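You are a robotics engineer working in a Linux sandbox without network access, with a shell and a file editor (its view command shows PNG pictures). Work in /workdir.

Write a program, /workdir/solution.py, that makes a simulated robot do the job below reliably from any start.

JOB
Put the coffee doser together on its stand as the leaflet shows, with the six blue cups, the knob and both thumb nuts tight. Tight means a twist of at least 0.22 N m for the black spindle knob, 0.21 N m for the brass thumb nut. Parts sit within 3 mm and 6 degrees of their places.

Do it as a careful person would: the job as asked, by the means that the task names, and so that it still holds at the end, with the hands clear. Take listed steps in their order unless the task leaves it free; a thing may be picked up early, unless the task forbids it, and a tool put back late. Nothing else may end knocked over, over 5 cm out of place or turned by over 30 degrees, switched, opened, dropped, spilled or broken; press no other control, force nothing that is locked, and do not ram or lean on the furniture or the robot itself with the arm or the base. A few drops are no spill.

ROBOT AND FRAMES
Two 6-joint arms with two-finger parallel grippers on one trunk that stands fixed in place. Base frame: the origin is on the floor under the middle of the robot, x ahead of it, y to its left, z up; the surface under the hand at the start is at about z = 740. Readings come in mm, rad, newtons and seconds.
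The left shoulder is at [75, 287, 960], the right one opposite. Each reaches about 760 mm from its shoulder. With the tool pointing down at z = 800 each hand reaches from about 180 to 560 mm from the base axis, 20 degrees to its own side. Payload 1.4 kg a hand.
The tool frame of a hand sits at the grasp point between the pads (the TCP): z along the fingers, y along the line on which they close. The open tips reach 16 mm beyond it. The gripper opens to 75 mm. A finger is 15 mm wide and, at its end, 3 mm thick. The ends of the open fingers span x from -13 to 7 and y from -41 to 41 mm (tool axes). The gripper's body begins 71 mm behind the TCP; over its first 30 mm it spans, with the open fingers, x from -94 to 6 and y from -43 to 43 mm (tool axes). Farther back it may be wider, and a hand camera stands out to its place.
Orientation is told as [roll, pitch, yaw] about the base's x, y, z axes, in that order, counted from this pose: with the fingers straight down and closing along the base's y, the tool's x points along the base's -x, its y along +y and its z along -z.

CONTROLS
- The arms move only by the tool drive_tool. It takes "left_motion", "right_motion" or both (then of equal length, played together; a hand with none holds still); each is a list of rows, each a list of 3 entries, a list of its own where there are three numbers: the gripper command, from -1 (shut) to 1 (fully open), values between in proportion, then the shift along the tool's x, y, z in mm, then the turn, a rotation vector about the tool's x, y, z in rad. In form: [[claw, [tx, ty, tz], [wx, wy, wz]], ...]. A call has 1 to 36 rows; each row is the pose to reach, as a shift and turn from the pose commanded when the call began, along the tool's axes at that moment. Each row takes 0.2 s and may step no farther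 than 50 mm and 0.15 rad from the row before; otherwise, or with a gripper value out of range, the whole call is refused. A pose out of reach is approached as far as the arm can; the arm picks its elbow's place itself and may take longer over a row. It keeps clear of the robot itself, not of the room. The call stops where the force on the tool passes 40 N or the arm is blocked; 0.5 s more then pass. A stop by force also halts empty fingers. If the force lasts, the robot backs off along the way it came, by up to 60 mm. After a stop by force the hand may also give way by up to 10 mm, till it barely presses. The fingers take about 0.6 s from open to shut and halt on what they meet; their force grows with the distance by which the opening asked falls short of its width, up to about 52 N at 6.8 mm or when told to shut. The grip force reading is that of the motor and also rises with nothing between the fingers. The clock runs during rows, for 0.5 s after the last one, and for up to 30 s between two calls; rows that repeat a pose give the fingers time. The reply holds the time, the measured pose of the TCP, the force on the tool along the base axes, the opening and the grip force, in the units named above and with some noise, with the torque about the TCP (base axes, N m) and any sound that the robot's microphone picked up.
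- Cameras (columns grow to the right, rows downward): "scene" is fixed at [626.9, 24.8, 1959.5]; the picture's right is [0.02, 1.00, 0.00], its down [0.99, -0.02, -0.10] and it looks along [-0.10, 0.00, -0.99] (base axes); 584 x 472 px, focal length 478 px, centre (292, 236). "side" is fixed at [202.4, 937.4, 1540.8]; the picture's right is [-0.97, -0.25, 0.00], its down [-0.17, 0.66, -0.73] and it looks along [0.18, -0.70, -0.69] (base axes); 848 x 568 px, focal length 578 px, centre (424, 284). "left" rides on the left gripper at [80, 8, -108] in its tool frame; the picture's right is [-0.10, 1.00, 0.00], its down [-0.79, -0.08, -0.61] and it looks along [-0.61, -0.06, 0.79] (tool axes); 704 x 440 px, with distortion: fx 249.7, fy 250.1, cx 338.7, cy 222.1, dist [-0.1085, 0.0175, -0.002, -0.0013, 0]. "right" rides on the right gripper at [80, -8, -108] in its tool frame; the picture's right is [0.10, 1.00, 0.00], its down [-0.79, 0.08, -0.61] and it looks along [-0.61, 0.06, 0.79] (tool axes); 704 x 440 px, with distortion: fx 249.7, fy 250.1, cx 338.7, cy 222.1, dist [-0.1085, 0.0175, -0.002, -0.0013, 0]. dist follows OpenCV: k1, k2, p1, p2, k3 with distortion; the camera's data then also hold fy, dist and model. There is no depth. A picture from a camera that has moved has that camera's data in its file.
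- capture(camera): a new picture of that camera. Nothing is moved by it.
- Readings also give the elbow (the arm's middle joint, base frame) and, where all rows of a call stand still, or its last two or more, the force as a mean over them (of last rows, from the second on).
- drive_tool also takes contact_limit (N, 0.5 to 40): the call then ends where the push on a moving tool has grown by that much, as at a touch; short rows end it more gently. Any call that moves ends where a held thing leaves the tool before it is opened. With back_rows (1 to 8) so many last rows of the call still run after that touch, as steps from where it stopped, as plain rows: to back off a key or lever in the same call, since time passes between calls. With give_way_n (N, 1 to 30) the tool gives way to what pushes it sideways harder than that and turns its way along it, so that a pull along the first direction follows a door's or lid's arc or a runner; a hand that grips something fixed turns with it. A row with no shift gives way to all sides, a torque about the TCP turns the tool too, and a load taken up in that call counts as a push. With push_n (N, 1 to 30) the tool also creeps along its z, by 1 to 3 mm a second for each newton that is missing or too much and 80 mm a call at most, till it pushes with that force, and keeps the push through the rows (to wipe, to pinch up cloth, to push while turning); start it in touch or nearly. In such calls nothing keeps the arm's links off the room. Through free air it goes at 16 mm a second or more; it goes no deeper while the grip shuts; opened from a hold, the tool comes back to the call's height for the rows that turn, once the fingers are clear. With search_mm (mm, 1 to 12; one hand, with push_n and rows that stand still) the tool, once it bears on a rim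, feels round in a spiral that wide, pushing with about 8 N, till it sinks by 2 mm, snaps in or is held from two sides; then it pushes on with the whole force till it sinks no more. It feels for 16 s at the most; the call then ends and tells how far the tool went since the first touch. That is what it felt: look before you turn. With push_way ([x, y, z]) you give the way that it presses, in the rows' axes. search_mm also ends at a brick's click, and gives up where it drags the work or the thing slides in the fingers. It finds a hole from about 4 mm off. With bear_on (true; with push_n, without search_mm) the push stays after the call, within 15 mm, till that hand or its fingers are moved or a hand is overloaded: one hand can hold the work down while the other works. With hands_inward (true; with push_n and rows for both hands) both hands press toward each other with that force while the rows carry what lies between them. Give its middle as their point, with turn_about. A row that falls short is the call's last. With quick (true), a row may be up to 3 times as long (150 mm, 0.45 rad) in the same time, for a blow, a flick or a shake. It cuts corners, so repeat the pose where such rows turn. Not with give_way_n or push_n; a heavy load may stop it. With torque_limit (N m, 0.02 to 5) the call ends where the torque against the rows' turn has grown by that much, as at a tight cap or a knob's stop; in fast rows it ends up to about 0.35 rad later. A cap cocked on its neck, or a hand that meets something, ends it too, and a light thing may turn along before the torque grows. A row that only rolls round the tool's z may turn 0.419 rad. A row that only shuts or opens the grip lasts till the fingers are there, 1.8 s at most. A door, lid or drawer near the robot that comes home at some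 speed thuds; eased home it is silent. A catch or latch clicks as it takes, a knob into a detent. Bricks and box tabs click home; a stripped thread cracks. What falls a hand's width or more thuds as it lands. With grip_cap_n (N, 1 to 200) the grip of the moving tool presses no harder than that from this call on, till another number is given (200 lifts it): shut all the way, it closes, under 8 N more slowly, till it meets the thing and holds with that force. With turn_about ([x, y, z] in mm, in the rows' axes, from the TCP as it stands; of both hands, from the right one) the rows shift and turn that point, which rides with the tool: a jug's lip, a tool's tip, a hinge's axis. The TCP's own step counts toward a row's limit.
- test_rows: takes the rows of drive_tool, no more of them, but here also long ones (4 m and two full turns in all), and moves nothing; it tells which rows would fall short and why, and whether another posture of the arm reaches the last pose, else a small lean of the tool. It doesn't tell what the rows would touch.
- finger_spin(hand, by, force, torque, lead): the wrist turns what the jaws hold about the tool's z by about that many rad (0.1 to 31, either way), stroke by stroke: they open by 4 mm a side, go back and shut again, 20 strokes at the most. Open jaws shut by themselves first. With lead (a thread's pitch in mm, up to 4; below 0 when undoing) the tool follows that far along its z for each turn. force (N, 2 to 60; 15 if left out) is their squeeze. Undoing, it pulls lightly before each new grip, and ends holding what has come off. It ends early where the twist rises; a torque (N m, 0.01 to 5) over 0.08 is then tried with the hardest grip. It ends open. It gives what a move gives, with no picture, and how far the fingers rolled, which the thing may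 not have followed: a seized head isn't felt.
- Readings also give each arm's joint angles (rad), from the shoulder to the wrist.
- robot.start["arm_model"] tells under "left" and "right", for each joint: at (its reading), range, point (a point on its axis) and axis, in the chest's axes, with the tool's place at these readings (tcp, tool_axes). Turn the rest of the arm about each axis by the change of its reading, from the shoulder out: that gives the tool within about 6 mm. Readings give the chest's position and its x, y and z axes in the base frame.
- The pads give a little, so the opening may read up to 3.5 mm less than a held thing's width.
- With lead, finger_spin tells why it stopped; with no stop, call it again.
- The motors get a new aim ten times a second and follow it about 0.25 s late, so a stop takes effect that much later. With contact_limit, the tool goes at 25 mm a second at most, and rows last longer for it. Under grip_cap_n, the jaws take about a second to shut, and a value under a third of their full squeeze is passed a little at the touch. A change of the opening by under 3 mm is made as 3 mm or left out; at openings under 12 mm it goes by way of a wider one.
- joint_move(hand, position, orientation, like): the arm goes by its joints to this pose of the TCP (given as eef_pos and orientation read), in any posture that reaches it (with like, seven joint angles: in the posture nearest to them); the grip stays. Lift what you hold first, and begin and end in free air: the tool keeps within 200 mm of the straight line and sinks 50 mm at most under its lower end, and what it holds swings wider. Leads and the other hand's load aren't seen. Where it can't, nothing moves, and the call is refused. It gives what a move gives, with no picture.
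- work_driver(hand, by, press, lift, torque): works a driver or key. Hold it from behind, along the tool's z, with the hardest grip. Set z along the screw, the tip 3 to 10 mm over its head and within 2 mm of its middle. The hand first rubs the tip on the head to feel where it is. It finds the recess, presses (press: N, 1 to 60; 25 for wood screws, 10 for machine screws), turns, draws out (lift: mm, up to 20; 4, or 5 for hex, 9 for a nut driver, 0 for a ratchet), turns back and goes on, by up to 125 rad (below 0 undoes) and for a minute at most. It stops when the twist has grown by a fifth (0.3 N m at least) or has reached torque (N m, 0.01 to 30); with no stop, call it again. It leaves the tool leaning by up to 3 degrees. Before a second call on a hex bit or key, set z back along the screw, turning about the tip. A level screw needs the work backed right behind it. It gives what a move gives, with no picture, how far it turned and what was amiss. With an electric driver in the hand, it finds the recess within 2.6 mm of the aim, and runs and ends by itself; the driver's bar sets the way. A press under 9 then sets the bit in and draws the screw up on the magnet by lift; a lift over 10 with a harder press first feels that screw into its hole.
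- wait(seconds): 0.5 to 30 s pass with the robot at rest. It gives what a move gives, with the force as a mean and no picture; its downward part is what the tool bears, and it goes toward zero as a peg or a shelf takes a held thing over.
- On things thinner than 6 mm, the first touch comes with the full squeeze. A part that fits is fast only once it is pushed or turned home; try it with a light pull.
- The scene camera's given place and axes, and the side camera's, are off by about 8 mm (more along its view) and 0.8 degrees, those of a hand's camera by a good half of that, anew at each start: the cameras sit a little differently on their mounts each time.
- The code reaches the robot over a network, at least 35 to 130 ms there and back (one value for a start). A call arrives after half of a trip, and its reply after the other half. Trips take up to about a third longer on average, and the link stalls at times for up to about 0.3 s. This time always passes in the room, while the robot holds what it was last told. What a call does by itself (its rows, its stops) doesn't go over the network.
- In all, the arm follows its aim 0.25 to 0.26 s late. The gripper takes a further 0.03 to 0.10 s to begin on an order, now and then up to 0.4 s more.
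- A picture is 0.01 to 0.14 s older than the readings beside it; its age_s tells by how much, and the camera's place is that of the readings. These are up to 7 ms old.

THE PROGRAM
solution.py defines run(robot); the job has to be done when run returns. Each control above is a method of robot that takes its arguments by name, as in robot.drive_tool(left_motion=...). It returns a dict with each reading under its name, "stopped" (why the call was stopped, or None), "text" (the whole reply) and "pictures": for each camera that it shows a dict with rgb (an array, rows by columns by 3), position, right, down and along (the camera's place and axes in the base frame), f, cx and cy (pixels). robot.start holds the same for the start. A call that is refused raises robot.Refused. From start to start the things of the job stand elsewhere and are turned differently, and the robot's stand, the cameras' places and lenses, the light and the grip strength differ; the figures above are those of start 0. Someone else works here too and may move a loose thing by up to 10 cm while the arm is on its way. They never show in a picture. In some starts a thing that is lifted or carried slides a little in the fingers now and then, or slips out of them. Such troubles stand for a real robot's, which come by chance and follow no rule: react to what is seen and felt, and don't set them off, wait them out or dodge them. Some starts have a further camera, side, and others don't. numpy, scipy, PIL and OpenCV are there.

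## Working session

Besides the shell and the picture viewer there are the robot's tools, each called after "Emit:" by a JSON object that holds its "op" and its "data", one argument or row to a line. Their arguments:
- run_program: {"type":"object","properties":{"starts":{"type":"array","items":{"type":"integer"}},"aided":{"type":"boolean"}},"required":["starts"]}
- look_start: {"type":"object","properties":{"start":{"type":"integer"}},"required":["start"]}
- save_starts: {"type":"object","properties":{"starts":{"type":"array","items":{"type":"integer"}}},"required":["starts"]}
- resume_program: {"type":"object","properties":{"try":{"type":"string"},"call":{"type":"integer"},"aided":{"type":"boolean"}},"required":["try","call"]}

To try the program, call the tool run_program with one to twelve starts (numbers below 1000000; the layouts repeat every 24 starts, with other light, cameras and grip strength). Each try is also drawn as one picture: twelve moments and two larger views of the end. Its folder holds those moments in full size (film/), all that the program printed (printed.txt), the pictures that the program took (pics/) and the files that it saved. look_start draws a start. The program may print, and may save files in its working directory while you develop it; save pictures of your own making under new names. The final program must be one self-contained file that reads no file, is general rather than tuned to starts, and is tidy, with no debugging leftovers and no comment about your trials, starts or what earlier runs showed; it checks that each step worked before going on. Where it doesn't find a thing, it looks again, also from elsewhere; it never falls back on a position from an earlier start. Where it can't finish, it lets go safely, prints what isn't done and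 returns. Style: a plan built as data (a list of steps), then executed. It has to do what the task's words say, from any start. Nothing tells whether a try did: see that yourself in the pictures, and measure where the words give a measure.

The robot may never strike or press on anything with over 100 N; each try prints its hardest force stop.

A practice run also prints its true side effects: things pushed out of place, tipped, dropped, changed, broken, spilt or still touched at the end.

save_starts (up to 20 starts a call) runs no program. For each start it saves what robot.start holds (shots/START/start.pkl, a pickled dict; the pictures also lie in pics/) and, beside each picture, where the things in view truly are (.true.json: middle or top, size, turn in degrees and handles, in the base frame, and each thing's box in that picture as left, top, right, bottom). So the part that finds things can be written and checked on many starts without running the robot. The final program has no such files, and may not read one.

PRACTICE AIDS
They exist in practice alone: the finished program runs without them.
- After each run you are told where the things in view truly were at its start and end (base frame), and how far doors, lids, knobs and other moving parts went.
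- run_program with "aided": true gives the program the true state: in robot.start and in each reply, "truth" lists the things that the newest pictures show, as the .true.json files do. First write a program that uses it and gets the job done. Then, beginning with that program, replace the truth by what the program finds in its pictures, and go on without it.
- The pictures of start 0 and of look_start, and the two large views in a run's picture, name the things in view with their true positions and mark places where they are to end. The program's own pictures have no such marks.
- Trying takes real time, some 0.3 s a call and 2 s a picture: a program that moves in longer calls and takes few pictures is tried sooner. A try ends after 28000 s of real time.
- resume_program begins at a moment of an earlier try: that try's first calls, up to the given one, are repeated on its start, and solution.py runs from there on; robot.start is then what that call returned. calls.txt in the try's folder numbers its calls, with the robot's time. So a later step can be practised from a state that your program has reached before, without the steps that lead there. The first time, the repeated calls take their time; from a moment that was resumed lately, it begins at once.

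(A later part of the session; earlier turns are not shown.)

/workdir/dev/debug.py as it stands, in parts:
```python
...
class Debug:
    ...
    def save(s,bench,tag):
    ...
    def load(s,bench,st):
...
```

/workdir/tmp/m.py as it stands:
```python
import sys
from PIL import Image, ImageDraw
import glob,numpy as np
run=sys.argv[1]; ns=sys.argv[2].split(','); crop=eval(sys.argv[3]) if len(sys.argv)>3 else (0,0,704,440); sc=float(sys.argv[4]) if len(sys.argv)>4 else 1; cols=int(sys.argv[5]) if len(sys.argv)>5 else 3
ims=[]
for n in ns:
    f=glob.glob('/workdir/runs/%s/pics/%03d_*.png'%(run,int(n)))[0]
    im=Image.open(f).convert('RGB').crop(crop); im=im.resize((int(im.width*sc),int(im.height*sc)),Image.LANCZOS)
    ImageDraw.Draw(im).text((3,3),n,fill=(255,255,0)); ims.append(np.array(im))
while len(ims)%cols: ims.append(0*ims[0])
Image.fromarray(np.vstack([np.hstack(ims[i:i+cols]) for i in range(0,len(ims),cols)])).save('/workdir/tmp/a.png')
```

View /workdir/tmp/a.png

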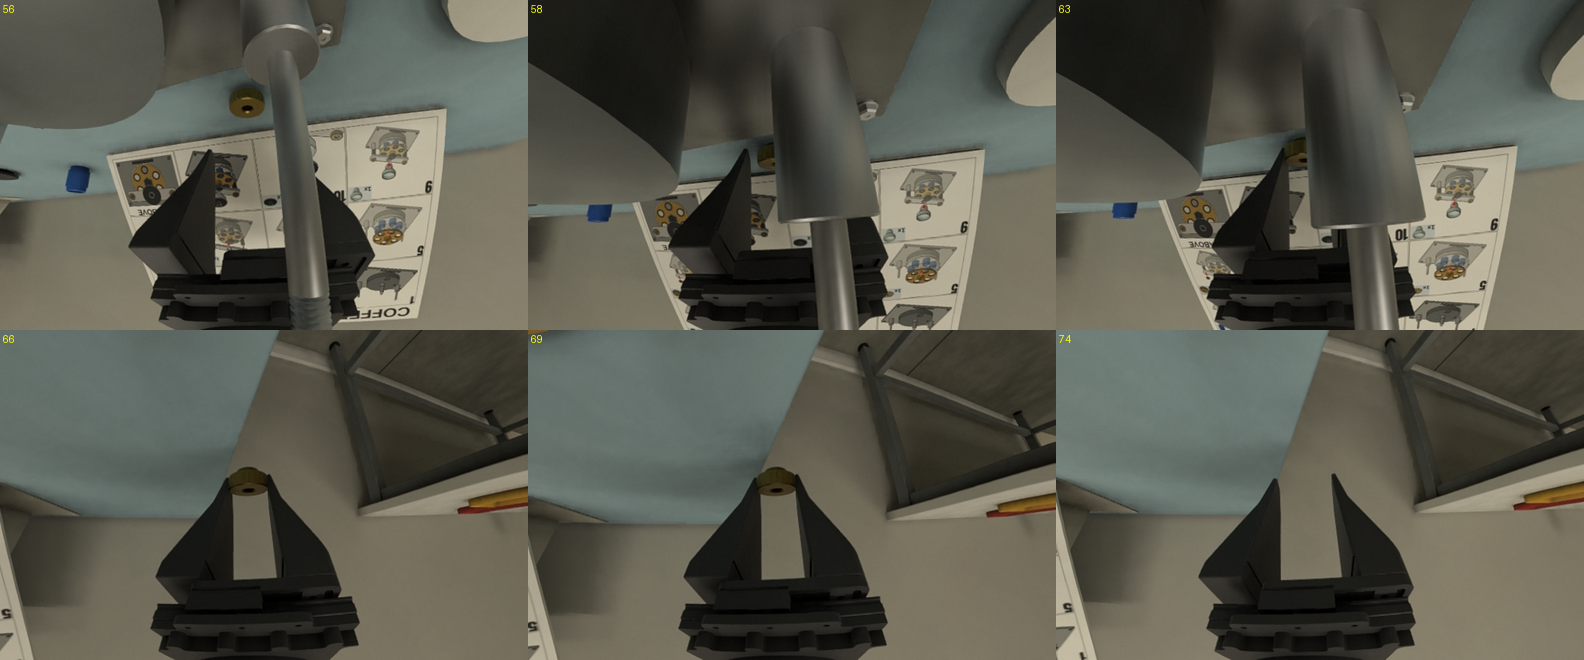

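```bash
cd /workdir; cat src/d_vision.py
```

```text
# ---------------------------------------------------------------- pictures

def ramp(value, start, end):
    return np.clip((value - start) / (end - start), 0, 1)


def split_gradient(gx, gy, nx, ny):
    """How fast the colour changes across and along a line with this normal."""
    return [np.sqrt((g ** 2).mean(2)) for g in (gx * nx + gy * ny, gy * nx - gx * ny)]


class View:
    """A picture with its lens, its pose and whatever of the robot's hand stands in its way."""

    def __init__(self, picture):
        self.rgb = np.asarray(picture['rgb'], np.float32)
        self.height, self.width = self.rgb.shape[:2]
        self.focus = np.array([picture['f'], picture.get('fy', picture['f'])], float)
        self.centre = np.array([picture['cx'], picture['cy']], float)
        self.lens = np.array(picture.get('dist', np.zeros(5)), float)
        axes = np.array([picture['right'], picture['down'], picture['along']], float).T
        self.pose = frame(picture['position'], Rotation.from_matrix(axes).as_matrix())
        self.smooth = cv2.GaussianBlur(self.rgb, (0, 0), 0.7)
        self.gx = cv2.Sobel(self.smooth, cv2.CV_32F, 1, 0, scale=1 / 8)
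        self.gy = cv2.Sobel(self.smooth, cv2.CV_32F, 0, 1, scale=1 / 8)
        self.noise = max(float(np.median(np.sqrt((self.gx[::3, ::3] ** 2).mean(2)))), 0.25)
        self.mount = self.gap = self.table_colour = self.edge_maps = self.colour_maps = None

    def project(self, P):
        """Pixels of points in the camera's frame."""
        z = np.maximum(P[..., 2], 1e-3)
        x, y = np.clip(P[..., 0] / z, -2.6, 2.6), np.clip(P[..., 1] / z, -2.6, 2.6)
        k1, k2, p1, p2, k3 = self.lens
        r2 = x * x + y * y
        k = 1 + r2 * (k1 + r2 * (k2 + r2 * k3))
        u, v = x * k + 2 * p1 * x * y + p2 * (r2 + 2 * x * x), y * k + p1 * (r2 + 2 * y * y) + 2 * p2 * x * y
        return np.stack([u, v], -1) * self.focus + self.centre

    def pixels(self, points):
        return self.project(apply(inv(self.pose), points))

    def inside(self, uv, border=4):
        return ((uv > border) & (uv < np.array([self.width, self.height]) - border)).all(-1)

    def normals(self, points, directions):
        t = unit(self.pixels(points + 0.05 * directions) - self.pixels(points))
        return np.stack([-t[..., 1], t[..., 0]], -1)

    def sees(self, points, things=()):
        """Which points lie in the picture and behind neither the hand nor one of the things."""
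        seen, eye = self.inside(self.pixels(points)), origin(self.pose)
        if self.mount is not None:
            P, lens = apply(self.mount @ inv(self.pose), points), origin(self.mount)
            seen &= (P[:, 2] - lens[2]) > 0.62 * (lens[0] - P[:, 0])
            for finger in finger_frames(self.gap):
                seen[seen] = ~hidden(FINGER, apply(inv(finger), P[seen]), apply(inv(finger), [lens])[0])
        for thing in things:
            seen[seen] = ~thing.hides(points[seen], eye)
        return seen

    def sight(self, points, things):
        """The pixels of a block of points, and which of them are seen; with `things` None, nothing hides them."""
        uv = self.pixels(points)
        if things is None:
            return uv, self.inside(uv)
        return uv, self.sees(points.reshape(-1, 3), things).reshape(uv.shape[:-1])

    def sample(self, image, uv):
        uv = np.atleast_3d(uv).astype(np.float32)
        return cv2.remap(image, uv[..., 0], uv[..., 1], cv2.INTER_LINEAR, borderMode=cv2.BORDER_REPLICATE)

    def match(self, uv, normals, blur):
        """How far along its normal each point lies from the nearest clear edge, and how sure that is."""
        offsets = np.arange(-np.ceil(2.5 * blur), np.ceil(2.5 * blur) + 0.1, 0.5)
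        nx, ny = normals[:, None, :1], normals[:, None, 1:]
        at, tangent = uv[:, None] + offsets[:, None] * normals[:, None], np.concatenate([-ny, nx], -1)
        gx, gy = (np.mean([self.sample(g, at + s * tangent) for s in (-1.3, 0, 1.3)], 0) for g in (self.gx, self.gy))
        across, along = split_gradient(gx, gy, nx, ny)
        before, here, after = across[:, :-2], across[:, 1:-1], across[:, 2:]
        curvature = np.minimum(before - 2 * here + after, -2.5e-10)
        where = offsets[1:-1] + np.clip((before - after) / (4 * curvature), -0.25, 0.25)
        strength = np.maximum(across - along, 0)[:, 1:-1]
        weight = (here >= before) * (here > after) * (strength / (strength + 6 * self.noise)) ** 2
        weight = weight * np.exp(-0.5 * (where / blur) ** 2)
        total = weight.sum(1)
        return (weight * where).sum(1) / (total + 1e-9), total / (total + 0.12)

    def edge_score(self, uv, normals):
        """How much more edge than usual runs across each normal."""
        if self.edge_maps is None:
            maps = []
            for c, s in ring(1, 16)[:8].tolist():
                across, along = split_gradient(self.gx, self.gy, c, s)
                strength = np.maximum(across - along, 0)
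                strength = cv2.GaussianBlur(strength / (strength + 5 * self.noise), (0, 0), 1.0)
                maps.append(strength - cv2.blur(strength, (15, 15)))
            self.edge_maps = np.array(maps) * 4
        way = np.round(np.arctan2(normals[..., 1], normals[..., 0]) * 8 / np.pi).astype(int) % 8
        return self.edge_maps[(way, *self.index(uv))]

    def index(self, uv):
        uv = (uv + 0.5).astype(int)
        return np.clip(uv[..., 1], 0, self.height - 1), np.clip(uv[..., 0], 0, self.width - 1)

    def measure_table(self, things):
        points = np.array(list(product(range(280, 700, 12), range(-560, 560, 12), [TABLE])))
        return np.median(self.smooth[self.index(self.pixels(points[self.sees(points, things)]))], 0)

    def colour_score(self, colour, uv):
        """How much each pixel looks like that colour; all are told by their difference from the table's."""
        if self.colour_maps is None:
            r, g, b = np.moveaxis(np.log((self.smooth + 6) / (self.table_colour + 6)), 2, 0)
            light, blue, green = (r + g + b) / 3, b - r, g - (r + b) / 2
            plain = ramp(blue, -0.55, -0.4) * ramp(blue, 0.25, 0.1)
            glare = ramp(self.smooth.min(2), 205, 235) * ramp(light, 0.08, 0.16)
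            grey = np.maximum(plain * ramp(blue, -0.05, -0.12), glare)
            table = ramp(blue, -0.16, -0.08) * ramp(blue, 0.25, 0.12) * ramp(light, -0.9, -0.6) * (1 - glare)
            self.colour_maps = dict(
                blue=ramp(blue, 0.1, 0.3), gold=ramp(blue, -0.3, -0.55) * ramp(green, -0.08, 0.02),
                red=ramp(blue, -0.25, -0.5) * ramp(green, -0.08, -0.2), black=plain * ramp(light, -0.25, -0.55),
                white=grey * ramp(light, -0.15, 0.15), grey=grey * ramp(light, -1.0, -0.6), table=table,
                clear=table * ramp(light, -0.55, -0.4), light=light)
        return self.colour_maps[colour][self.index(uv)]


# ---------------------------------------------------------------- fitting models to a picture

def visible_edges(view, thing, things):
    """Points and directions, in the thing's own frame, of those of its edges that the picture should show.

    They are thinned where they crowd in the picture.  With `things` None, nothing hides them."""
    eye = origin(view.pose)
    distance = norm(thing.middle() - eye) - (thing.reach if thing.name == 'bridge' else 0)
    P, T = outline(thing.solids, thing.local([eye])[0], max(1.2, 3 * distance / view.focus[0]))
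    points = apply(thing.pose, P)
    kept = np.unique(np.round(view.pixels(points) / 2.5) @ [1, 1e5], return_index=True)[1]
    if things is not None:
        kept = kept[view.sees(points[kept], [other for other in things if other is not thing])]
    kept.sort()
    return P[kept], T[kept]


def adjust(view, things, doubts, camera_doubt, blurs=(3, 2, 1.5, 1, 1), others=()):
    """Moves the camera and the things, each as far as its covariance allows, so that their edges meet the picture's.

    Things with no covariance in `doubts` stay, a held thing goes with the camera, and `others` only hide things.
    Returns how surely each point on each thing's edges was found, and what the picture tells of the camera's pose.
    """
    free = [thing for thing in things if thing in doubts]
    prior = [np.linalg.inv(c) for c in [camera_doubt] + [doubts[thing] for thing in free]]
    moved, support = np.zeros(6 * len(prior)), {}
    H = np.zeros((len(moved), len(moved)))
    for i, blur in enumerate(blurs):
        if i in (0, len(blurs) - 2):
            edges = {thing: visible_edges(view, thing, [*things, *others]) for thing in things}
        H, b = np.zeros_like(H), np.zeros_like(moved)
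        for k, weight in enumerate(prior):
            H[6 * k:6 * k + 6, 6 * k:6 * k + 6], b[6 * k:6 * k + 6] = weight, -weight @ moved[6 * k:6 * k + 6]
        for thing, (P, T) in edges.items():
            if len(P) < 8:
                continue
            W = apply(thing.pose, P)
            uv, normals = view.pixels(W), view.normals(W, T @ thing.pose[:3, :3].T)
            offset, sure = view.match(uv, normals, blur)
            support[thing] = sure
            g = np.stack([((view.pixels(W + step) - uv) * normals).sum(1) / 0.01 for step in 0.01 * np.eye(3)], 1)
            J = np.zeros((len(P), len(moved)))
            if thing.state != 'held':
                J[:, :6] = -np.c_[g, np.cross(W - origin(view.pose), g)]
            if thing in doubts:
                k = 6 + 6 * free.index(thing)
                J[:, k:k + 6] = np.c_[g, np.cross(W - origin(thing.pose), g)]
            H += 0.4 * (J.T * sure) @ J
            b += 0.4 * (J.T * sure) @ offset
        step = np.linalg.solve(H, b) * (1.4 if blur > 1.5 else 1.0)
        moved += step
        for k, thing in enumerate(free):
            thing.pose = twisted(thing.pose, step[6 + 6 * k:12 + 6 * k])
        before, view.pose = view.pose, twisted(view.pose, step[:6])
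        for thing in things:
            if thing.state == 'held':
                thing.pose = view.pose @ inv(before) @ thing.pose
    return support, np.linalg.inv(np.linalg.inv(H)[:6, :6]) - prior[0]


def share(support, things):
    """The share of these things' edges that was found."""
    sure = np.concatenate([support.get(thing, []) for thing in things])
    return sure.mean() if len(sure) else 0.0


def lock_on(view, things, pivot, doubt, others=()):
    """Searches the twists about the pivot, within a wide covariance, for the move that brings the things' edges
    onto the picture's."""
    edges = [(thing, *visible_edges(view, thing, [*things, *others])) for thing in things]
    if sum(len(P) for _, P, _ in edges) < 8:
        return np.eye(4)
    W = np.vstack([apply(thing.pose, P) for thing, P, _ in edges])
    T = np.vstack([T @ thing.pose[:3, :3].T for thing, _, T in edges])
    W, T = W[::len(W) // 300 + 1], T[::len(W) // 300 + 1]
    normals, random = view.normals(W, T), np.random.default_rng(0)
    scatter, best = np.linalg.cholesky(doubt), np.zeros((1, 6))
    for count, scale in ((5000, 1.1), (60, 0.35), (60, 0.2), (40, 0.1), (40, 0.05)):
        tries = best[:, None] + scale * random.normal(size=(len(best), count, 6)) @ scatter.T
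        tries = np.vstack([best, tries.reshape(-1, 6)])
        uv = view.pixels(apply(twisted(pivot, tries) @ inv(pivot), W))
        best = tries[np.argsort(-(view.edge_score(uv, normals) * view.inside(uv)).sum(1))[:25]]
    return twisted(pivot, best[0]) @ inv(pivot)


def find_mount(view, mount):
    """Where the hand's camera sits, from the outline of the open fingers in its picture."""
    lines = [segment(a, b, 1.8) for a, b in ((TIP, KNEE), (KNEE, HEEL), (PAD_FRONT, PAD_BACK), (BLADE, PAD_FRONT))]
    P, T = (np.vstack(a) for a in zip(*lines))
    fingers = finger_frames(view.gap)
    W, T = np.vstack([apply(f, P) for f in fingers]), np.vstack([T @ f[:3, :3].T for f in fingers])
    view.pose = mount
    normals = view.normals(W, T)
    inward = np.repeat([view.pixels(apply(f, [(-5, 7, -30)]))[0] for f in fingers], len(P), 0) - view.pixels(W)
    inward = normals * np.sign((inward * normals).sum(1, keepdims=True))
    shifts = np.array(list(product(np.arange(-12, 12.1, 1.5), repeat=3)))
    uv, light = view.pixels(W - shifts[:, None]), np.log(view.smooth.mean(2) + 14)
    contrast = np.clip(view.sample(light, uv - 2 * inward) - view.sample(light, uv + 2 * inward), -0.3, 0.5).mean(1)
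    view.pose = shift(*shifts[contrast.argmax()]) @ mount
    prior = np.linalg.inv(spread(4, 4, 4, 0.007, 0.007, 0.007))
    for blur in (3, 2, 2, 1.5, 1, 1, 1):
        uv = view.pixels(W)
        offset, sure = view.match(uv, normals, blur)
        moved = view.project(apply(inv(twisted(view.pose, 1e-4 * np.eye(6))), W))
        J = ((moved - uv) * normals).sum(2) / 1e-4
        step = np.linalg.solve((J * sure) @ J.T + prior, (J * sure) @ offset + prior @ between(view.pose, mount))
        view.pose = twisted(view.pose, step)
    return view.pose


# ---------------------------------------------------------------- searching for things

def template(view, thing):
    """The thing's edges, and points inside and just outside its silhouette, along the outer axes."""
    eye, middle = origin(view.pose), thing.middle()
    pixel = norm(middle - eye) / view.focus[0]
    P, T = outline(thing.solids, thing.local([eye])[0], max(2.5 * pixel, thing.size / 7))
    u = unit(np.cross(middle - eye, [0.6, 0.8, 0.01]))
    v = unit(np.cross(middle - eye, u))
    grid = np.linspace(-1, 1, 21) * (1.15 * thing.size + 4 * pixel)
    plane = (middle + grid[:, None, None] * u + grid[:, None] * v).reshape(-1, 3)
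    covered = hidden(thing.solids, thing.local(2 * plane - eye), thing.local([eye])[0]).reshape(21, 21).astype(np.uint8)
    grown = [cv2.dilate(covered, np.ones((n, n), np.uint8)).ravel() > 0 for n in (3, 5)]
    inner, outer = plane[covered.ravel() > 0], plane[grown[1] & ~grown[0]]
    return apply(thing.pose, P), T @ thing.pose[:3, :3].T, inner[::len(inner) // 50 + 1], outer[::len(outer) // 40 + 1]


def seen_mean(values, seen):
    return (values * seen).sum(1) / np.maximum(seen.sum(1), 0.4 * seen.shape[1] + 1)


def likeness(view, thing, shifts, things=None):
    """How well the picture shows the thing at each of these shifts from its pose; hidden points don't count."""
    edges, directions, inner, outer = template(view, thing)
    (edges_at, edges_seen), (inner_at, inner_seen), (outer_at, outer_seen) = (
        view.sight(points + shifts[:, None], things) for points in (edges, inner, outer))
    colour, table = view.colour_score(thing.kind.colour, inner_at), view.colour_score('table', outer_at)
    if thing.kind.colour == 'clear':
        around = (view.colour_score('light', outer_at) * table).sum(1) / (table.sum(1) + 1e-6)
        colour = 1.6 * colour * ramp(around[:, None] - view.colour_score('light', inner_at), 0.03, 0.12)
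    edge = view.edge_score(edges_at, view.normals(edges, directions))
    return seen_mean(edge, edges_seen) + seen_mean(colour, inner_seen) * (0.6 + 0.4 * seen_mean(table, outer_seen))


def collides(thing, things):
    points = apply(thing.pose, outline(thing.solids, UP * 1e4, 8.0)[0])
    return any(norm(other.middle() - thing.middle()) < other.size + thing.size and other.distance(points).min() < -5
               for other in things) or any(other.name == thing.name and norm(other.middle() - thing.middle()) < 15
                                           for other in things)


def patches(view, spots):
    """The spots on the table in groups, each so small that a thing looks much the same all over it."""
    if len(spots) == 0:
        return []
    size = norm(spots.mean(0) + TABLE * UP - origin(view.pose)) / 6
    cells = np.unique(np.round(spots / size), axis=0, return_inverse=True)[1].ravel()
    return [spots[cells == k] for k in np.unique(cells)]


def search(view, name, rest, spots, yaws, things, count=1):
    """The best places for such a thing among the spots on the table, as (score, thing), best first.

    `rest` is its pose at the table's origin, and `things` are those that are known to be there."""
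    probe, found = Thing(name, rest), []
    spots = np.c_[spots, np.zeros(len(spots))]
    spots = spots[view.inside(view.pixels(spots + probe.middle()), -20)]
    hints = apply(rest, outline(probe.solids, UP * 1e4, probe.size / 2)[0][::4] * [0.7, 0.7, 1])
    for yaw in yaws:
        colour = view.colour_score(probe.kind.colour, view.pixels(spots[:, None] + apply(turn(2, yaw), hints)))
        for group in patches(view, spots[colour.mean(1) > 0.3]):
            probe.pose = upright(*group.mean(0), yaw) @ rest
            scores = likeness(view, probe, group - group.mean(0))
            found += [(scores[i], group[i], yaw) for i in np.argsort(-scores)[:40]]
    tried, results = [], []
    for _, spot, yaw in sorted(found, key=lambda f: -f[0]):
        if len(tried) == 2 * count + 5:
            break
        probe = Thing(name, upright(*spot, yaw) @ rest)
        if all(norm(spot - other) > 0.6 * min(probe.size, 40) for other in tried) and not collides(probe, things):
            tried.append(spot)
            results.append((polish(view, probe, things, len(yaws) == 1), probe))
    return apart(results, things)[:count]


def search_near(view, thing, things):
    """Searches close to where the thing is thought to be, and at all headings if it has fallen over."""
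    x, y, _ = thing.middle()
    yaws = np.arange(0, 360, 6) * DEG if thing.tilt() == 90 else [0.0]
    return search(view, thing.name, shift(-x, -y) @ thing.pose, (x, y) + grid(-27, 27, -27, 27, 3), yaws, things)


def apart(found, things):
    """Those (score, thing) that overlap neither a known thing nor a better one, best first."""
    best = []
    for score, probe in sorted(found, key=lambda f: -f[0]):
        if not collides(probe, things + [other for _, other in best]):
            best.append((score, probe))
    return best


def polish(view, thing, things, spin):
    """Fits a thing that lies on the table to the picture, after trying all of its turns if `spin`; gives its score."""
    if spin and thing.name in ('plate', 'rotor', 'disc'):
        poses, scores = thing.pose @ turn(2, np.arange(0, thing.kind.period, 5 * DEG)), []
        adjust(view, [thing], {thing: ON_TABLE}, STILL, (2, 1.5), things)
        poses[:, :3, 3] = origin(thing.pose)
        for thing.pose in poses:
            scores.append(likeness(view, thing, np.zeros((1, 3)))[0])
        thing.pose = poses[np.argmax(scores)]
    adjust(view, [thing], {thing: ON_TABLE}, STILL, (2, 1.5, 1, 1), things)
    return likeness(view, thing, np.zeros((1, 3)), things)[0]


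def grid(x0, x1, y0, y1, step):
    return np.array(list(product(np.arange(x0, x1 + 0.1, step), np.arange(y0, y1 + 0.1, step))))


STILL = spread(0, 0, 0, 0, 0, 0)
ON_TABLE = spread(4, 4, 0, 0, 0, 0.08)
```

View /workdir/runs/049_start619/film.png

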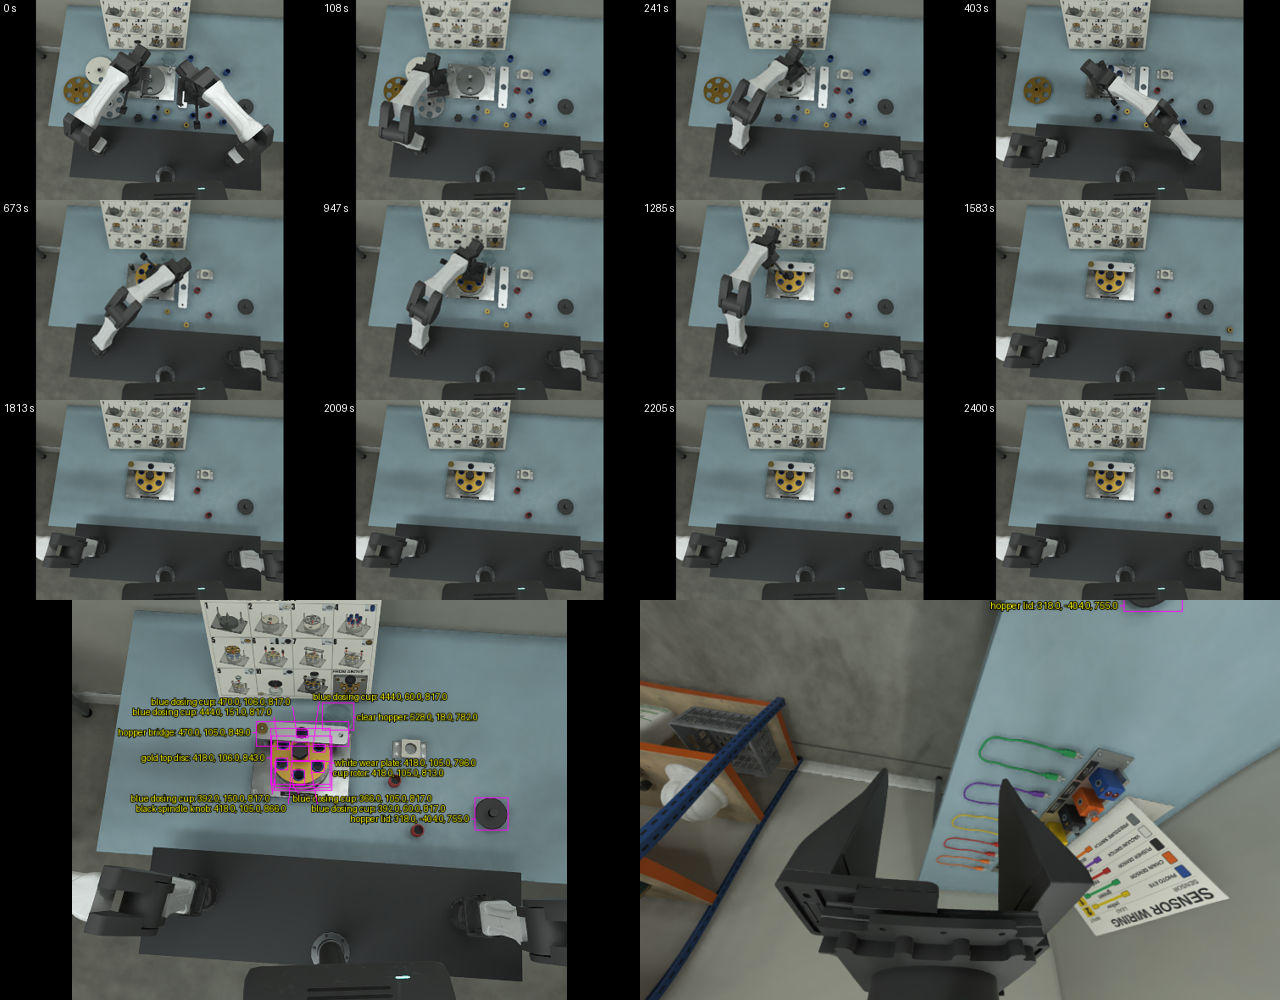

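```bash
cd /workdir; python3 - <<'EOF'
import glob,os,json
d='runs/049_start619'
fs=sorted(glob.glob(d+'/pics/*.json'),key=lambda f:int(os.path.basename(f).split('_')[0]))
for f in fs:
    n=int(os.path.basename(f).split('_')[0])
    if 640<n<900 and 'true' not in f:
        j=json.load(open(f)); print(os.path.basename(f)[:-5],[round(a) for a in j['position']],end=' | ')
EOF
```

```text
646_scene [106, 40, 1924] | 648_right [348, -185, 1064] | 650_right [366, -285, 1084] | 652_right [301, -251, 1103] | 654_right [228, -46, 1065] | 656_right [301, -117, 1086] | 658_right [228, -125, 1105] | 660_right [365, -370, 1062] | 662_right [323, -459, 1084] | 664_right [291, -393, 1102] | 667_left [371, 267, 1064] | 669_left [339, 173, 1082] | 671_left [299, 236, 1102] | 673_left [301, 97, 1064] | 675_left [218, 40, 1084] | 677_left [222, 116, 1103] | 680_left [335, 449, 1065] | 682_left [360, 351, 1083] | 684_left [292, 378, 1101] | 685_scene [106, 40, 1924] | 687_scene [106, 40, 1924] | 689_right [348, -185, 1064] | 691_right [366, -284, 1083] | 693_right [301, -250, 1102] | 695_right [228, -48, 1071] | 697_right [302, -118, 1084] | 699_right [228, -126, 1104] | 701_right [366, -369, 1062] | 703_right [324, -460, 1084] | 705_right [291, -394, 1101] | 708_left [372, 266, 1062] | 710_left [339, 173, 1083] | 712_left [299, 236, 1102] | 714_left [300, 97, 1064] | 716_left [218, 40, 1085] | 718_left [224, 115, 1103] | 720_left [336, 449, 1064] | 722_left [361, 349, 1083] | 725_left [292, 379, 1101] | 729_scene [106, 40, 1924] | 731_right [348, -185, 1064] | 733_right [366, -286, 1084] | 735_right [302, -250, 1102] | 737_right [228, -49, 1071] | 739_right [302, -116, 1085] | 741_right [230, -127, 1102] | 743_right [366, -368, 1062] | 745_right [324, -459, 1084] | 747_right [291, -393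, 1102] | 750_left [372, 266, 1063] | 752_left [338, 173, 1082] | 754_left [300, 236, 1101] | 756_left [298, 98, 1063] | 758_left [218, 40, 1085] | 760_left [222, 115, 1103] | 762_left [335, 449, 1064] | 764_left [361, 350, 1082] | 766_left [293, 378, 1101] | 767_scene [106, 40, 1924] | 769_scene [106, 40, 1924] | 771_right [349, -185, 1063] | 773_right [367, -285, 1084] | 775_right [300, -250, 1102] | 777_right [228, -47, 1067] | 779_right [302, -118, 1085] | 781_right [230, -127, 1104] | 783_right [365, -368, 1063] | 785_right [325, -458, 1085] | 787_right [290, -392, 1102] | 790_left [372, 266, 1063] | 792_left [339, 174, 1083] | 794_left [299, 236, 1101] | 796_left [299, 96, 1064] | 798_left [219, 41, 1086] | 800_left [222, 115, 1102] | 802_left [335, 448, 1065] | 804_left [360, 350, 1083] | 806_left [292, 377, 1101] | 810_scene [106, 40, 1924] | 812_right [348, -186, 1064] | 814_right [366, -286, 1083] | 816_right [303, -250, 1102] | 818_right [228, -48, 1070] | 820_right [302, -117, 1085] | 822_right [227, -127, 1103] | 824_right [366, -369, 1062] | 826_right [324, -459, 1084] | 828_right [291, -393, 1101] | 831_left [373, 265, 1063] | 833_left [338, 173, 1082] | 835_left [300, 236, 1102] | 837_left [299, 98, 1064] | 839_left [220, 40, 1085] | 841_left [222, 116, 1103] | 843_left [336, 449, 1064] | 845_left [362, 349, 1084] | 847_left [293, 378, 1101] | 848_scene [106, 40, 1924] | 850_scene [106, 40, 1924] | 852_right [348, -186, 1064] | 854_right [366, -285, 1083] | 856_right [302, -251, 1102] | 858_right [228, -49, 1071] | 860_right [302, -117, 1084] | 862_right [229, -126, 1103] | 864_right [367, -370, 1062] | 866_right [325, -459, 1083] | 868_right [291, -393, 1102] | 871_left [371, 266, 1062] | 873_left [339, 173, 1082] | 875_left [300, 235, 1102] | 877_left [300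, 98, 1064] | 879_left [218, 41, 1085] | 881_left [222, 115, 1103] | 883_left [336, 448, 1064] | 885_left [362, 350, 1083] | 887_left [292, 378, 1102] | 891_scene [106, 40, 1924] | 893_right [348, -186, 1063] | 895_right [367, -285, 1083] | 897_right [302, -250, 1103] | 899_right [229, -49, 1071] | 
```

```bash
cd /workdir; cat > tmp/pl.py <<'EOF'
import glob,os,json,sys
d='runs/'+sys.argv[1]; a,b=int(sys.argv[2]),int(sys.argv[3])
fs=sorted(glob.glob(d+'/pics/*.json'),key=lambda f:int(os.path.basename(f).split('_')[0]))
for f in fs:
    n=int(os.path.basename(f).split('_')[0])
    if a<=n<=b and 'true' not in f:
        j=json.load(open(f)); print(os.path.basename(f)[:-5],[round(a) for a in j['position']] if 'scene' not in f else '',end=' | ')
print()
EOF
python3 tmp/pl.py 049_start619 520 646
```

```text
534_left [369, 173, 955] | 537_scene  | 540_right [200, -104, 941] | 542_right [200, -105, 900] | 545_right [201, -105, 897] | 548_right [464, 14, 1038] | 550_right [462, 15, 1022] | 553_right [460, 17, 1013] | 556_right [459, 17, 1013] | 560_right [458, 18, 1013] | 563_right [458, 18, 1013] | 566_right [458, 18, 1013] | 570_right [456, 18, 1012] | 573_right [456, 18, 1012] | 577_right [456, 19, 1012] | 581_right [454, 18, 1012] | 584_right [453, 20, 1012] | 587_right [453, 19, 1012] | 591_right [453, 19, 1012] | 594_right [452, 19, 1012] | 597_right [452, 20, 1011] | 601_right [451, 21, 1011] | 604_right [450, 21, 1011] | 607_right [450, 20, 1011] | 611_right [449, 22, 1011] | 617_scene  | 619_right [178, -519, 914] | 621_right [180, -520, 902] | 626_right [185, -522, 934] | 628_scene  | 629_scene  | 631_right [86, -534, 871] | 633_right [88, -533, 832] | 638_right [87, -534, 830] | 646_scene  | 
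```

```bash
cd /workdir; python3 tmp/m.py 049_start619 540,542,545,548,550,553,566,587,611,621,633,638 "(190,90,490,300)" 1.3 4
```

```text
(no output)
```

View /workdir/tmp/a.png

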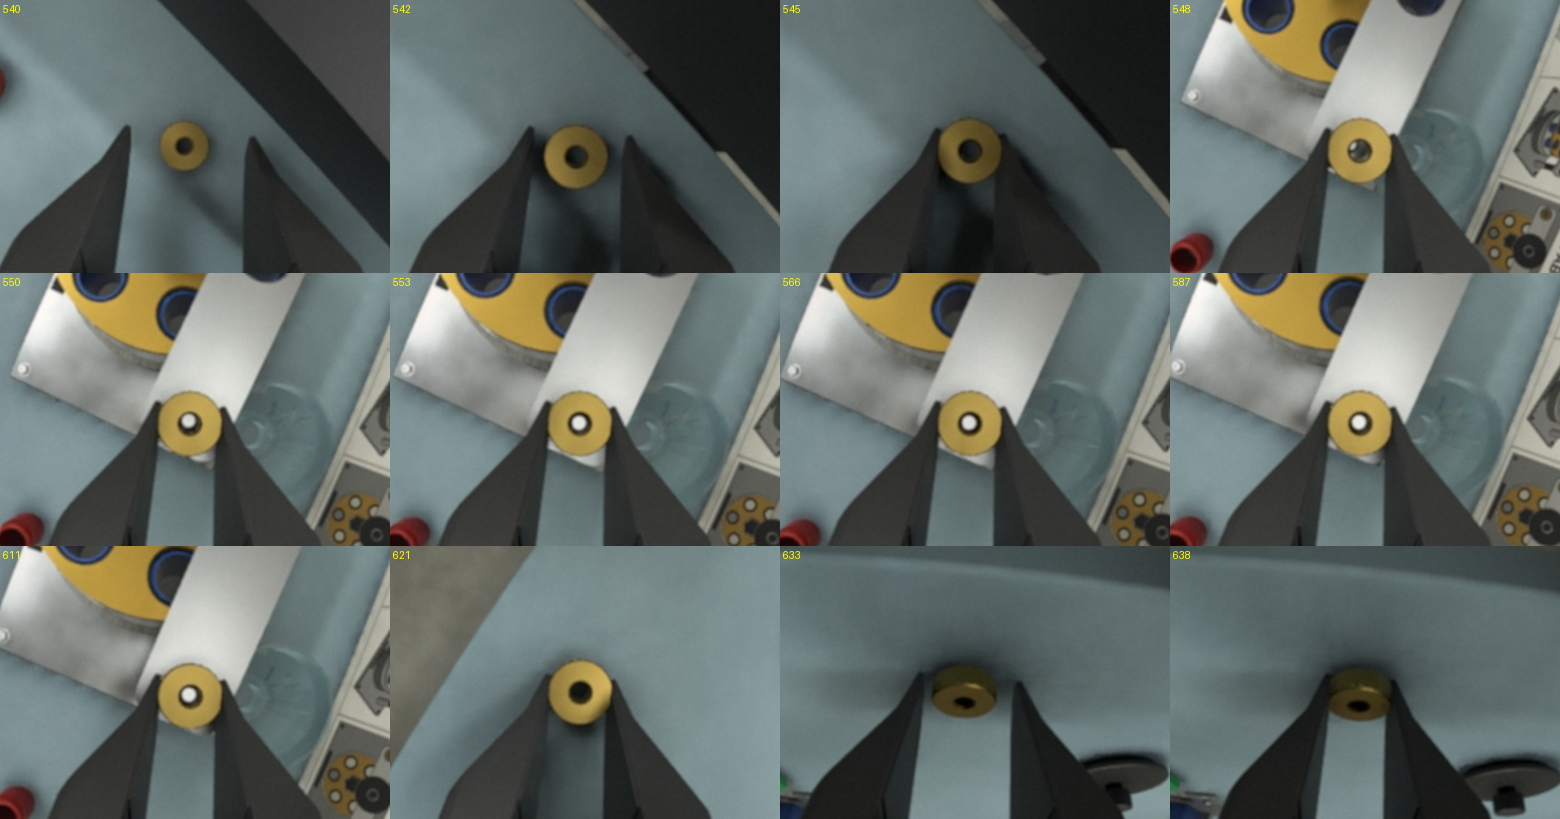

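```bash
cd /workdir; for d in runs/0[234]?_*; do for f in $d/log.txt; do [ -f $f ] && awk -v d=$d '/^\*\* pick/{p=$0} /left the tool|slipped out/{print d, substr(p,1,110), "::", substr($0,1,75)} /SLID/{print d, "SLID", substr(p,1,40)}' $f; done; done 2>/dev/null | head -70; echo; grep -l "left the tool" runs/04[2-9]*/printed.txt
```

```text
runs/028_start197 SLID ** pick bridge [ 518.6 -197.   740. ] ri
runs/028_start204 SLID ** pick bridge [ 529.4 -189.4  740. ] ri
runs/028_start204 SLID ** pick bridge [ 529.4 -189.4  740. ] ri
runs/028_start204 SLID ** pick bridge [ 529.4 -189.4  740. ] ri
runs/028_start206 SLID ** pick lid [ 645.2 -298.   740. ] right
runs/028_start212 SLID ** pick hopper [668.6  66.  740. ] left 
runs/028_start214 SLID ** pick hopper [ 630.1 -133.2  746. ] ri
runs/028_start214 SLID ** pick bridge [561.2 -20.4 740. ] left 
runs/028_start214 SLID ** pick hopper [ 412.  -521.2  740. ] ri
runs/036_start212 SLID ** pick cup [ 630.3 -350.1  740. ] right
runs/038_start204 SLID ** pick bridge [ 528.5 -188.8  740. ] ri
runs/038_start204 SLID ** pick bridge [ 528.5 -188.8  740. ] ri
runs/038_start204 SLID ** pick bridge [ 528.5 -188.8  740. ] ri
runs/038_start204 SLID ** pick bridge [ 528.5 -188.8  740. ] ri
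runs/038_start204 SLID ** pick bridge [ 528.5 -188.8  740. ] ri
runs/038_start217 SLID ** pick hopper [632.8  58.7 740. ] right
runs/038_start227 SLID ** pick disc [447.5 450.7 740. ] left co
runs/038_start229 SLID ** pick spacer [423.5  73.7 740. ] left 
runs/038_start229 SLID ** pick bridge [ 539.  -172.6  740. ] ri
runs/038_start229 SLID ** pick hopper [ 629.5 -286.3  746. ] ri
runs/038_start233 ** pick rotor [319.5 247.9 740. ] left cost 0.7 lean 23 yaw -47 -> -31 [ 0.   2.3 29.5] to [484.1  62.8 795. ] ::    [100 drive_tool] stopped in row 6 (left hand): the held thing left the t
runs/038_start233 ** pick rotor [319.5 247.9 740. ] left cost 0.7 lean 23 yaw -47 -> -31 [ 0.   2.3 29.5] to [484.1  62.8 795. ] :: Trouble: the left arm was stopped: stopped in row 6 (left hand): the held t
runs/038_start233 SLID ** pick cup [ 327.8 -411.8  740. ] right
runs/038_start239 SLID ** pick hopper [685.8 -21.  740. ] right
runs/040_start204 SLID ** pick knob [406.9 -97.2 740. ] left co
runs/040_start204 SLID ** pick bridge [ 529.2 -189.2  740. ] ri
runs/040_start204 SLID ** pick lid [ 658.1 -461.6  740. ] right
runs/040_start217 SLID ** pick cup [388.5  35.5 740. ] left cos
runs/040_start244 ** pick bridge [488.5  33.9 740. ] left cost 7.2 lean 23 yaw 0 -> -91 [-36.8  -0.6  19.6] to [554.1 217.9 860. ::    [405 drive_tool] stopped in row 4 (left hand): the held thing left the t
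runs/040_start244 ** pick bridge [488.5  33.9 740. ] left cost 7.2 lean 23 yaw 0 -> -91 [-36.8  -0.6  19.6] to [554.1 217.9 860. :: Trouble: the left arm was stopped: stopped in row 4 (left hand): the held t
runs/040_start252 SLID ** pick bridge [ 537.8 -162.3  740. ] ri
runs/040_start253 SLID ** pick bridge [ 542.6 -172.2  740. ] ri
runs/040_start262 SLID ** pick bridge [575.4 -19.  740. ] left 
runs/040_start262 SLID ** pick hopper [ 414.  -522.3  740. ] ri
runs/041_start306 SLID ** pick disc [544.2 461.3 740. ] left co
runs/044_start210 SLID ** pick bridge [ 593.5 -124.8  740. ] ri
runs/046_start426 SLID ** pick bridge [ 566.2 -110.7  740. ] ri
runs/046_start450 SLID ** pick hopper [376.7 497.5 740. ] left 
runs/046_start450 SLID ** pick bridge [ 592.9 -122.4  740. ] ri
runs/046_start474 SLID ** pick bridge [ 592.2 -132.9  740. ] ri
runs/046_start474 ** pick nut [446.4   1.2 740. ] right cost 2.2 lean 44 yaw 30 -> 20 [-5.9 -3.4 17.5] to [624.6 -50.5 861. ] ti ::    [831 drive_tool] stopped in row 3 (right hand): the held thing left the 
runs/046_start474 ** pick nut [446.4   1.2 740. ] right cost 2.2 lean 44 yaw 30 -> 20 [-5.9 -3.4 17.5] to [624.6 -50.5 861. ] ti :: Trouble: the right arm was stopped: stopped in row 3 (right hand): the held
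runs/046_start474 ** pick nut [446.4   1.2 740. ] right cost 2.2 lean 44 yaw 30 -> 20 [-5.9 -3.4 17.5] to [624.6 -50.5 861. ] ti ::    [865 drive_tool] stopped in row 4 (right hand): the held thing left the 
runs/046_start474 ** pick nut [446.4   1.2 740. ] right cost 2.2 lean 44 yaw 30 -> 20 [-5.9 -3.4 17.5] to [624.6 -50.5 861. ] ti :: Trouble: the right arm was stopped: stopped in row 4 (right hand): the held
runs/046_start498 SLID ** pick bridge [ 574.7 -124.1  740. ] ri
runs/046_start498 SLID ** pick lid [ 769.9 -307.8  740. ] right
runs/046_start522 SLID ** pick hopper [376.6 495.5 740. ] left 
runs/046_start522 SLID ** pick hopper [376.6 495.5 740. ] left 
runs/046_start522 SLID ** pick bridge [ 592.6 -121.8  740. ] ri

runs/042_start405/printed.txt
runs/042_start407/printed.txt
runs/042_start411/printed.txt
runs/046_start474/printed.txt
runs/047_start609/printed.txt
runs/047_start610/printed.txt
runs/049_start615/printed.txt
runs/049_start616/printed.txt
runs/049_start618/printed.txt
runs/049_start619/printed.txt
runs/049_start620/printed.txt
```

```bash
cd /workdir; cat > tmp/sl.py <<'EOF'
import glob,os,json,sys,re
from PIL import Image,ImageDraw
import numpy as np
ims=[]
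for run in sys.argv[1:]:
    d='runs/'+run
    tr=[l.strip() for l in open(d+'/printed.txt') if l.startswith('Trouble')]
    fs=sorted([f for f in glob.glob(d+'/pics/*.png')],key=lambda f:int(os.path.basename(f).split('_')[0]))
    calls=[l.split() for l in open(d+'/calls.txt')]
    caps=[int(c[0]) for c in calls if c[3]=='capture']
    fs=[f for f in fs if not os.path.basename(f).startswith('000')]
    jm=[int(c[0]) for c in calls if c[3]=='joint_move']
    rec=[a for a,b in zip(jm,jm[1:]) if b-a<=3 and a>10]
    print(run,len(caps),len(fs),rec,[t[9:60] for t in tr])
    for k,(a,t) in enumerate(zip(rec,tr)):
        if 'was stopped' in t:
            i=max(i for i,c in enumerate(caps) if c<a)
            for f in (fs[i-1],fs[i]):
                im=Image.open(f).convert('RGB').crop((190,90,490,300)); ImageDraw.Draw(im).text((3,3),run+' '+os.path.basename(f),fill=(255,255,0)); ims.append(np.array(im))
while len(ims)%6: ims.append(0*ims[0])
Image.fromarray(np.vstack([np.hstack(ims[i:i+6]) for i in range(0,len(ims),6)])).save('tmp/a.png')
EOF
python3 tmp/sl.py 042_start405 042_start407 042_start411 047_start609 047_start610 049_start615 049_start616 049_start618 049_start619 049_start620
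```

```text
042_start405 172 172 [50, 664] ['the left arm was stopped: stopped in row 7 (left ha']
042_start407 184 184 [557, 712] ['the left arm was stopped: stopped in row 5 (left ha']
042_start411 171 171 [162, 433, 653] ['the cup is not where it was', 'the left arm was stopped: stopped in row 6 (left ha']
047_start609 274 274 [52, 491] ['the left arm was stopped: stopped in row 10 (left h', 'the nut does not sit right', 'the nut does not go in', 'the nut does not go in', 'the nut does not go in', 'the nut does not go in', 'the nut does not go in']
047_start610 238 238 [575, 736, 833, 928, 1025, 1121, 1215] ['the right arm was stopped: stopped in row 7 (right ', 'the nut does not get tight', 'the nut does not get tight', 'the nut does not get tight', 'the nut does not get tight', 'the nut does not get tight', 'the nut does not get tight']
049_start615 173 173 [54, 659] ['the left arm was stopped: stopped in row 5 (left ha']
049_start616 382 382 [103, 469, 637, 718, 799, 880, 961, 1042] ['the left arm was stopped: stopped in row 6 (left ha', 'the nut is not where it was', 'the nut is nowhere to be seen', 'the nut is nowhere to be seen', 'the nut is nowhere to be seen', 'the nut is nowhere to be seen', 'the nut is nowhere to be seen', 'the nut is nowhere to be seen']
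049_start618 290 290 [103, 112, 121, 719, 729, 1037] ['the hopper is not where it was', 'the hopper is not where it was', 'the hopper is not where it was', 'the left arm was stopped: stopped in row 6 (left ha', 'the nut does not lie as it seemed to']
049_start619 322 322 [568, 595, 678, 759, 840, 921] ['the nut does not go in', 'the right arm was stopped: stopped in row 5 (right ', 'the nut is nowhere to be seen', 'the nut is nowhere to be seen', 'the nut is nowhere to be seen', 'the nut is nowhere to be seen']
049_start620 200 200 [224, 257, 321, 752] ['the cup is not where it was', 'the bridge is not where it was', 'the left arm was stopped: stopped in row 3 (left ha']
```

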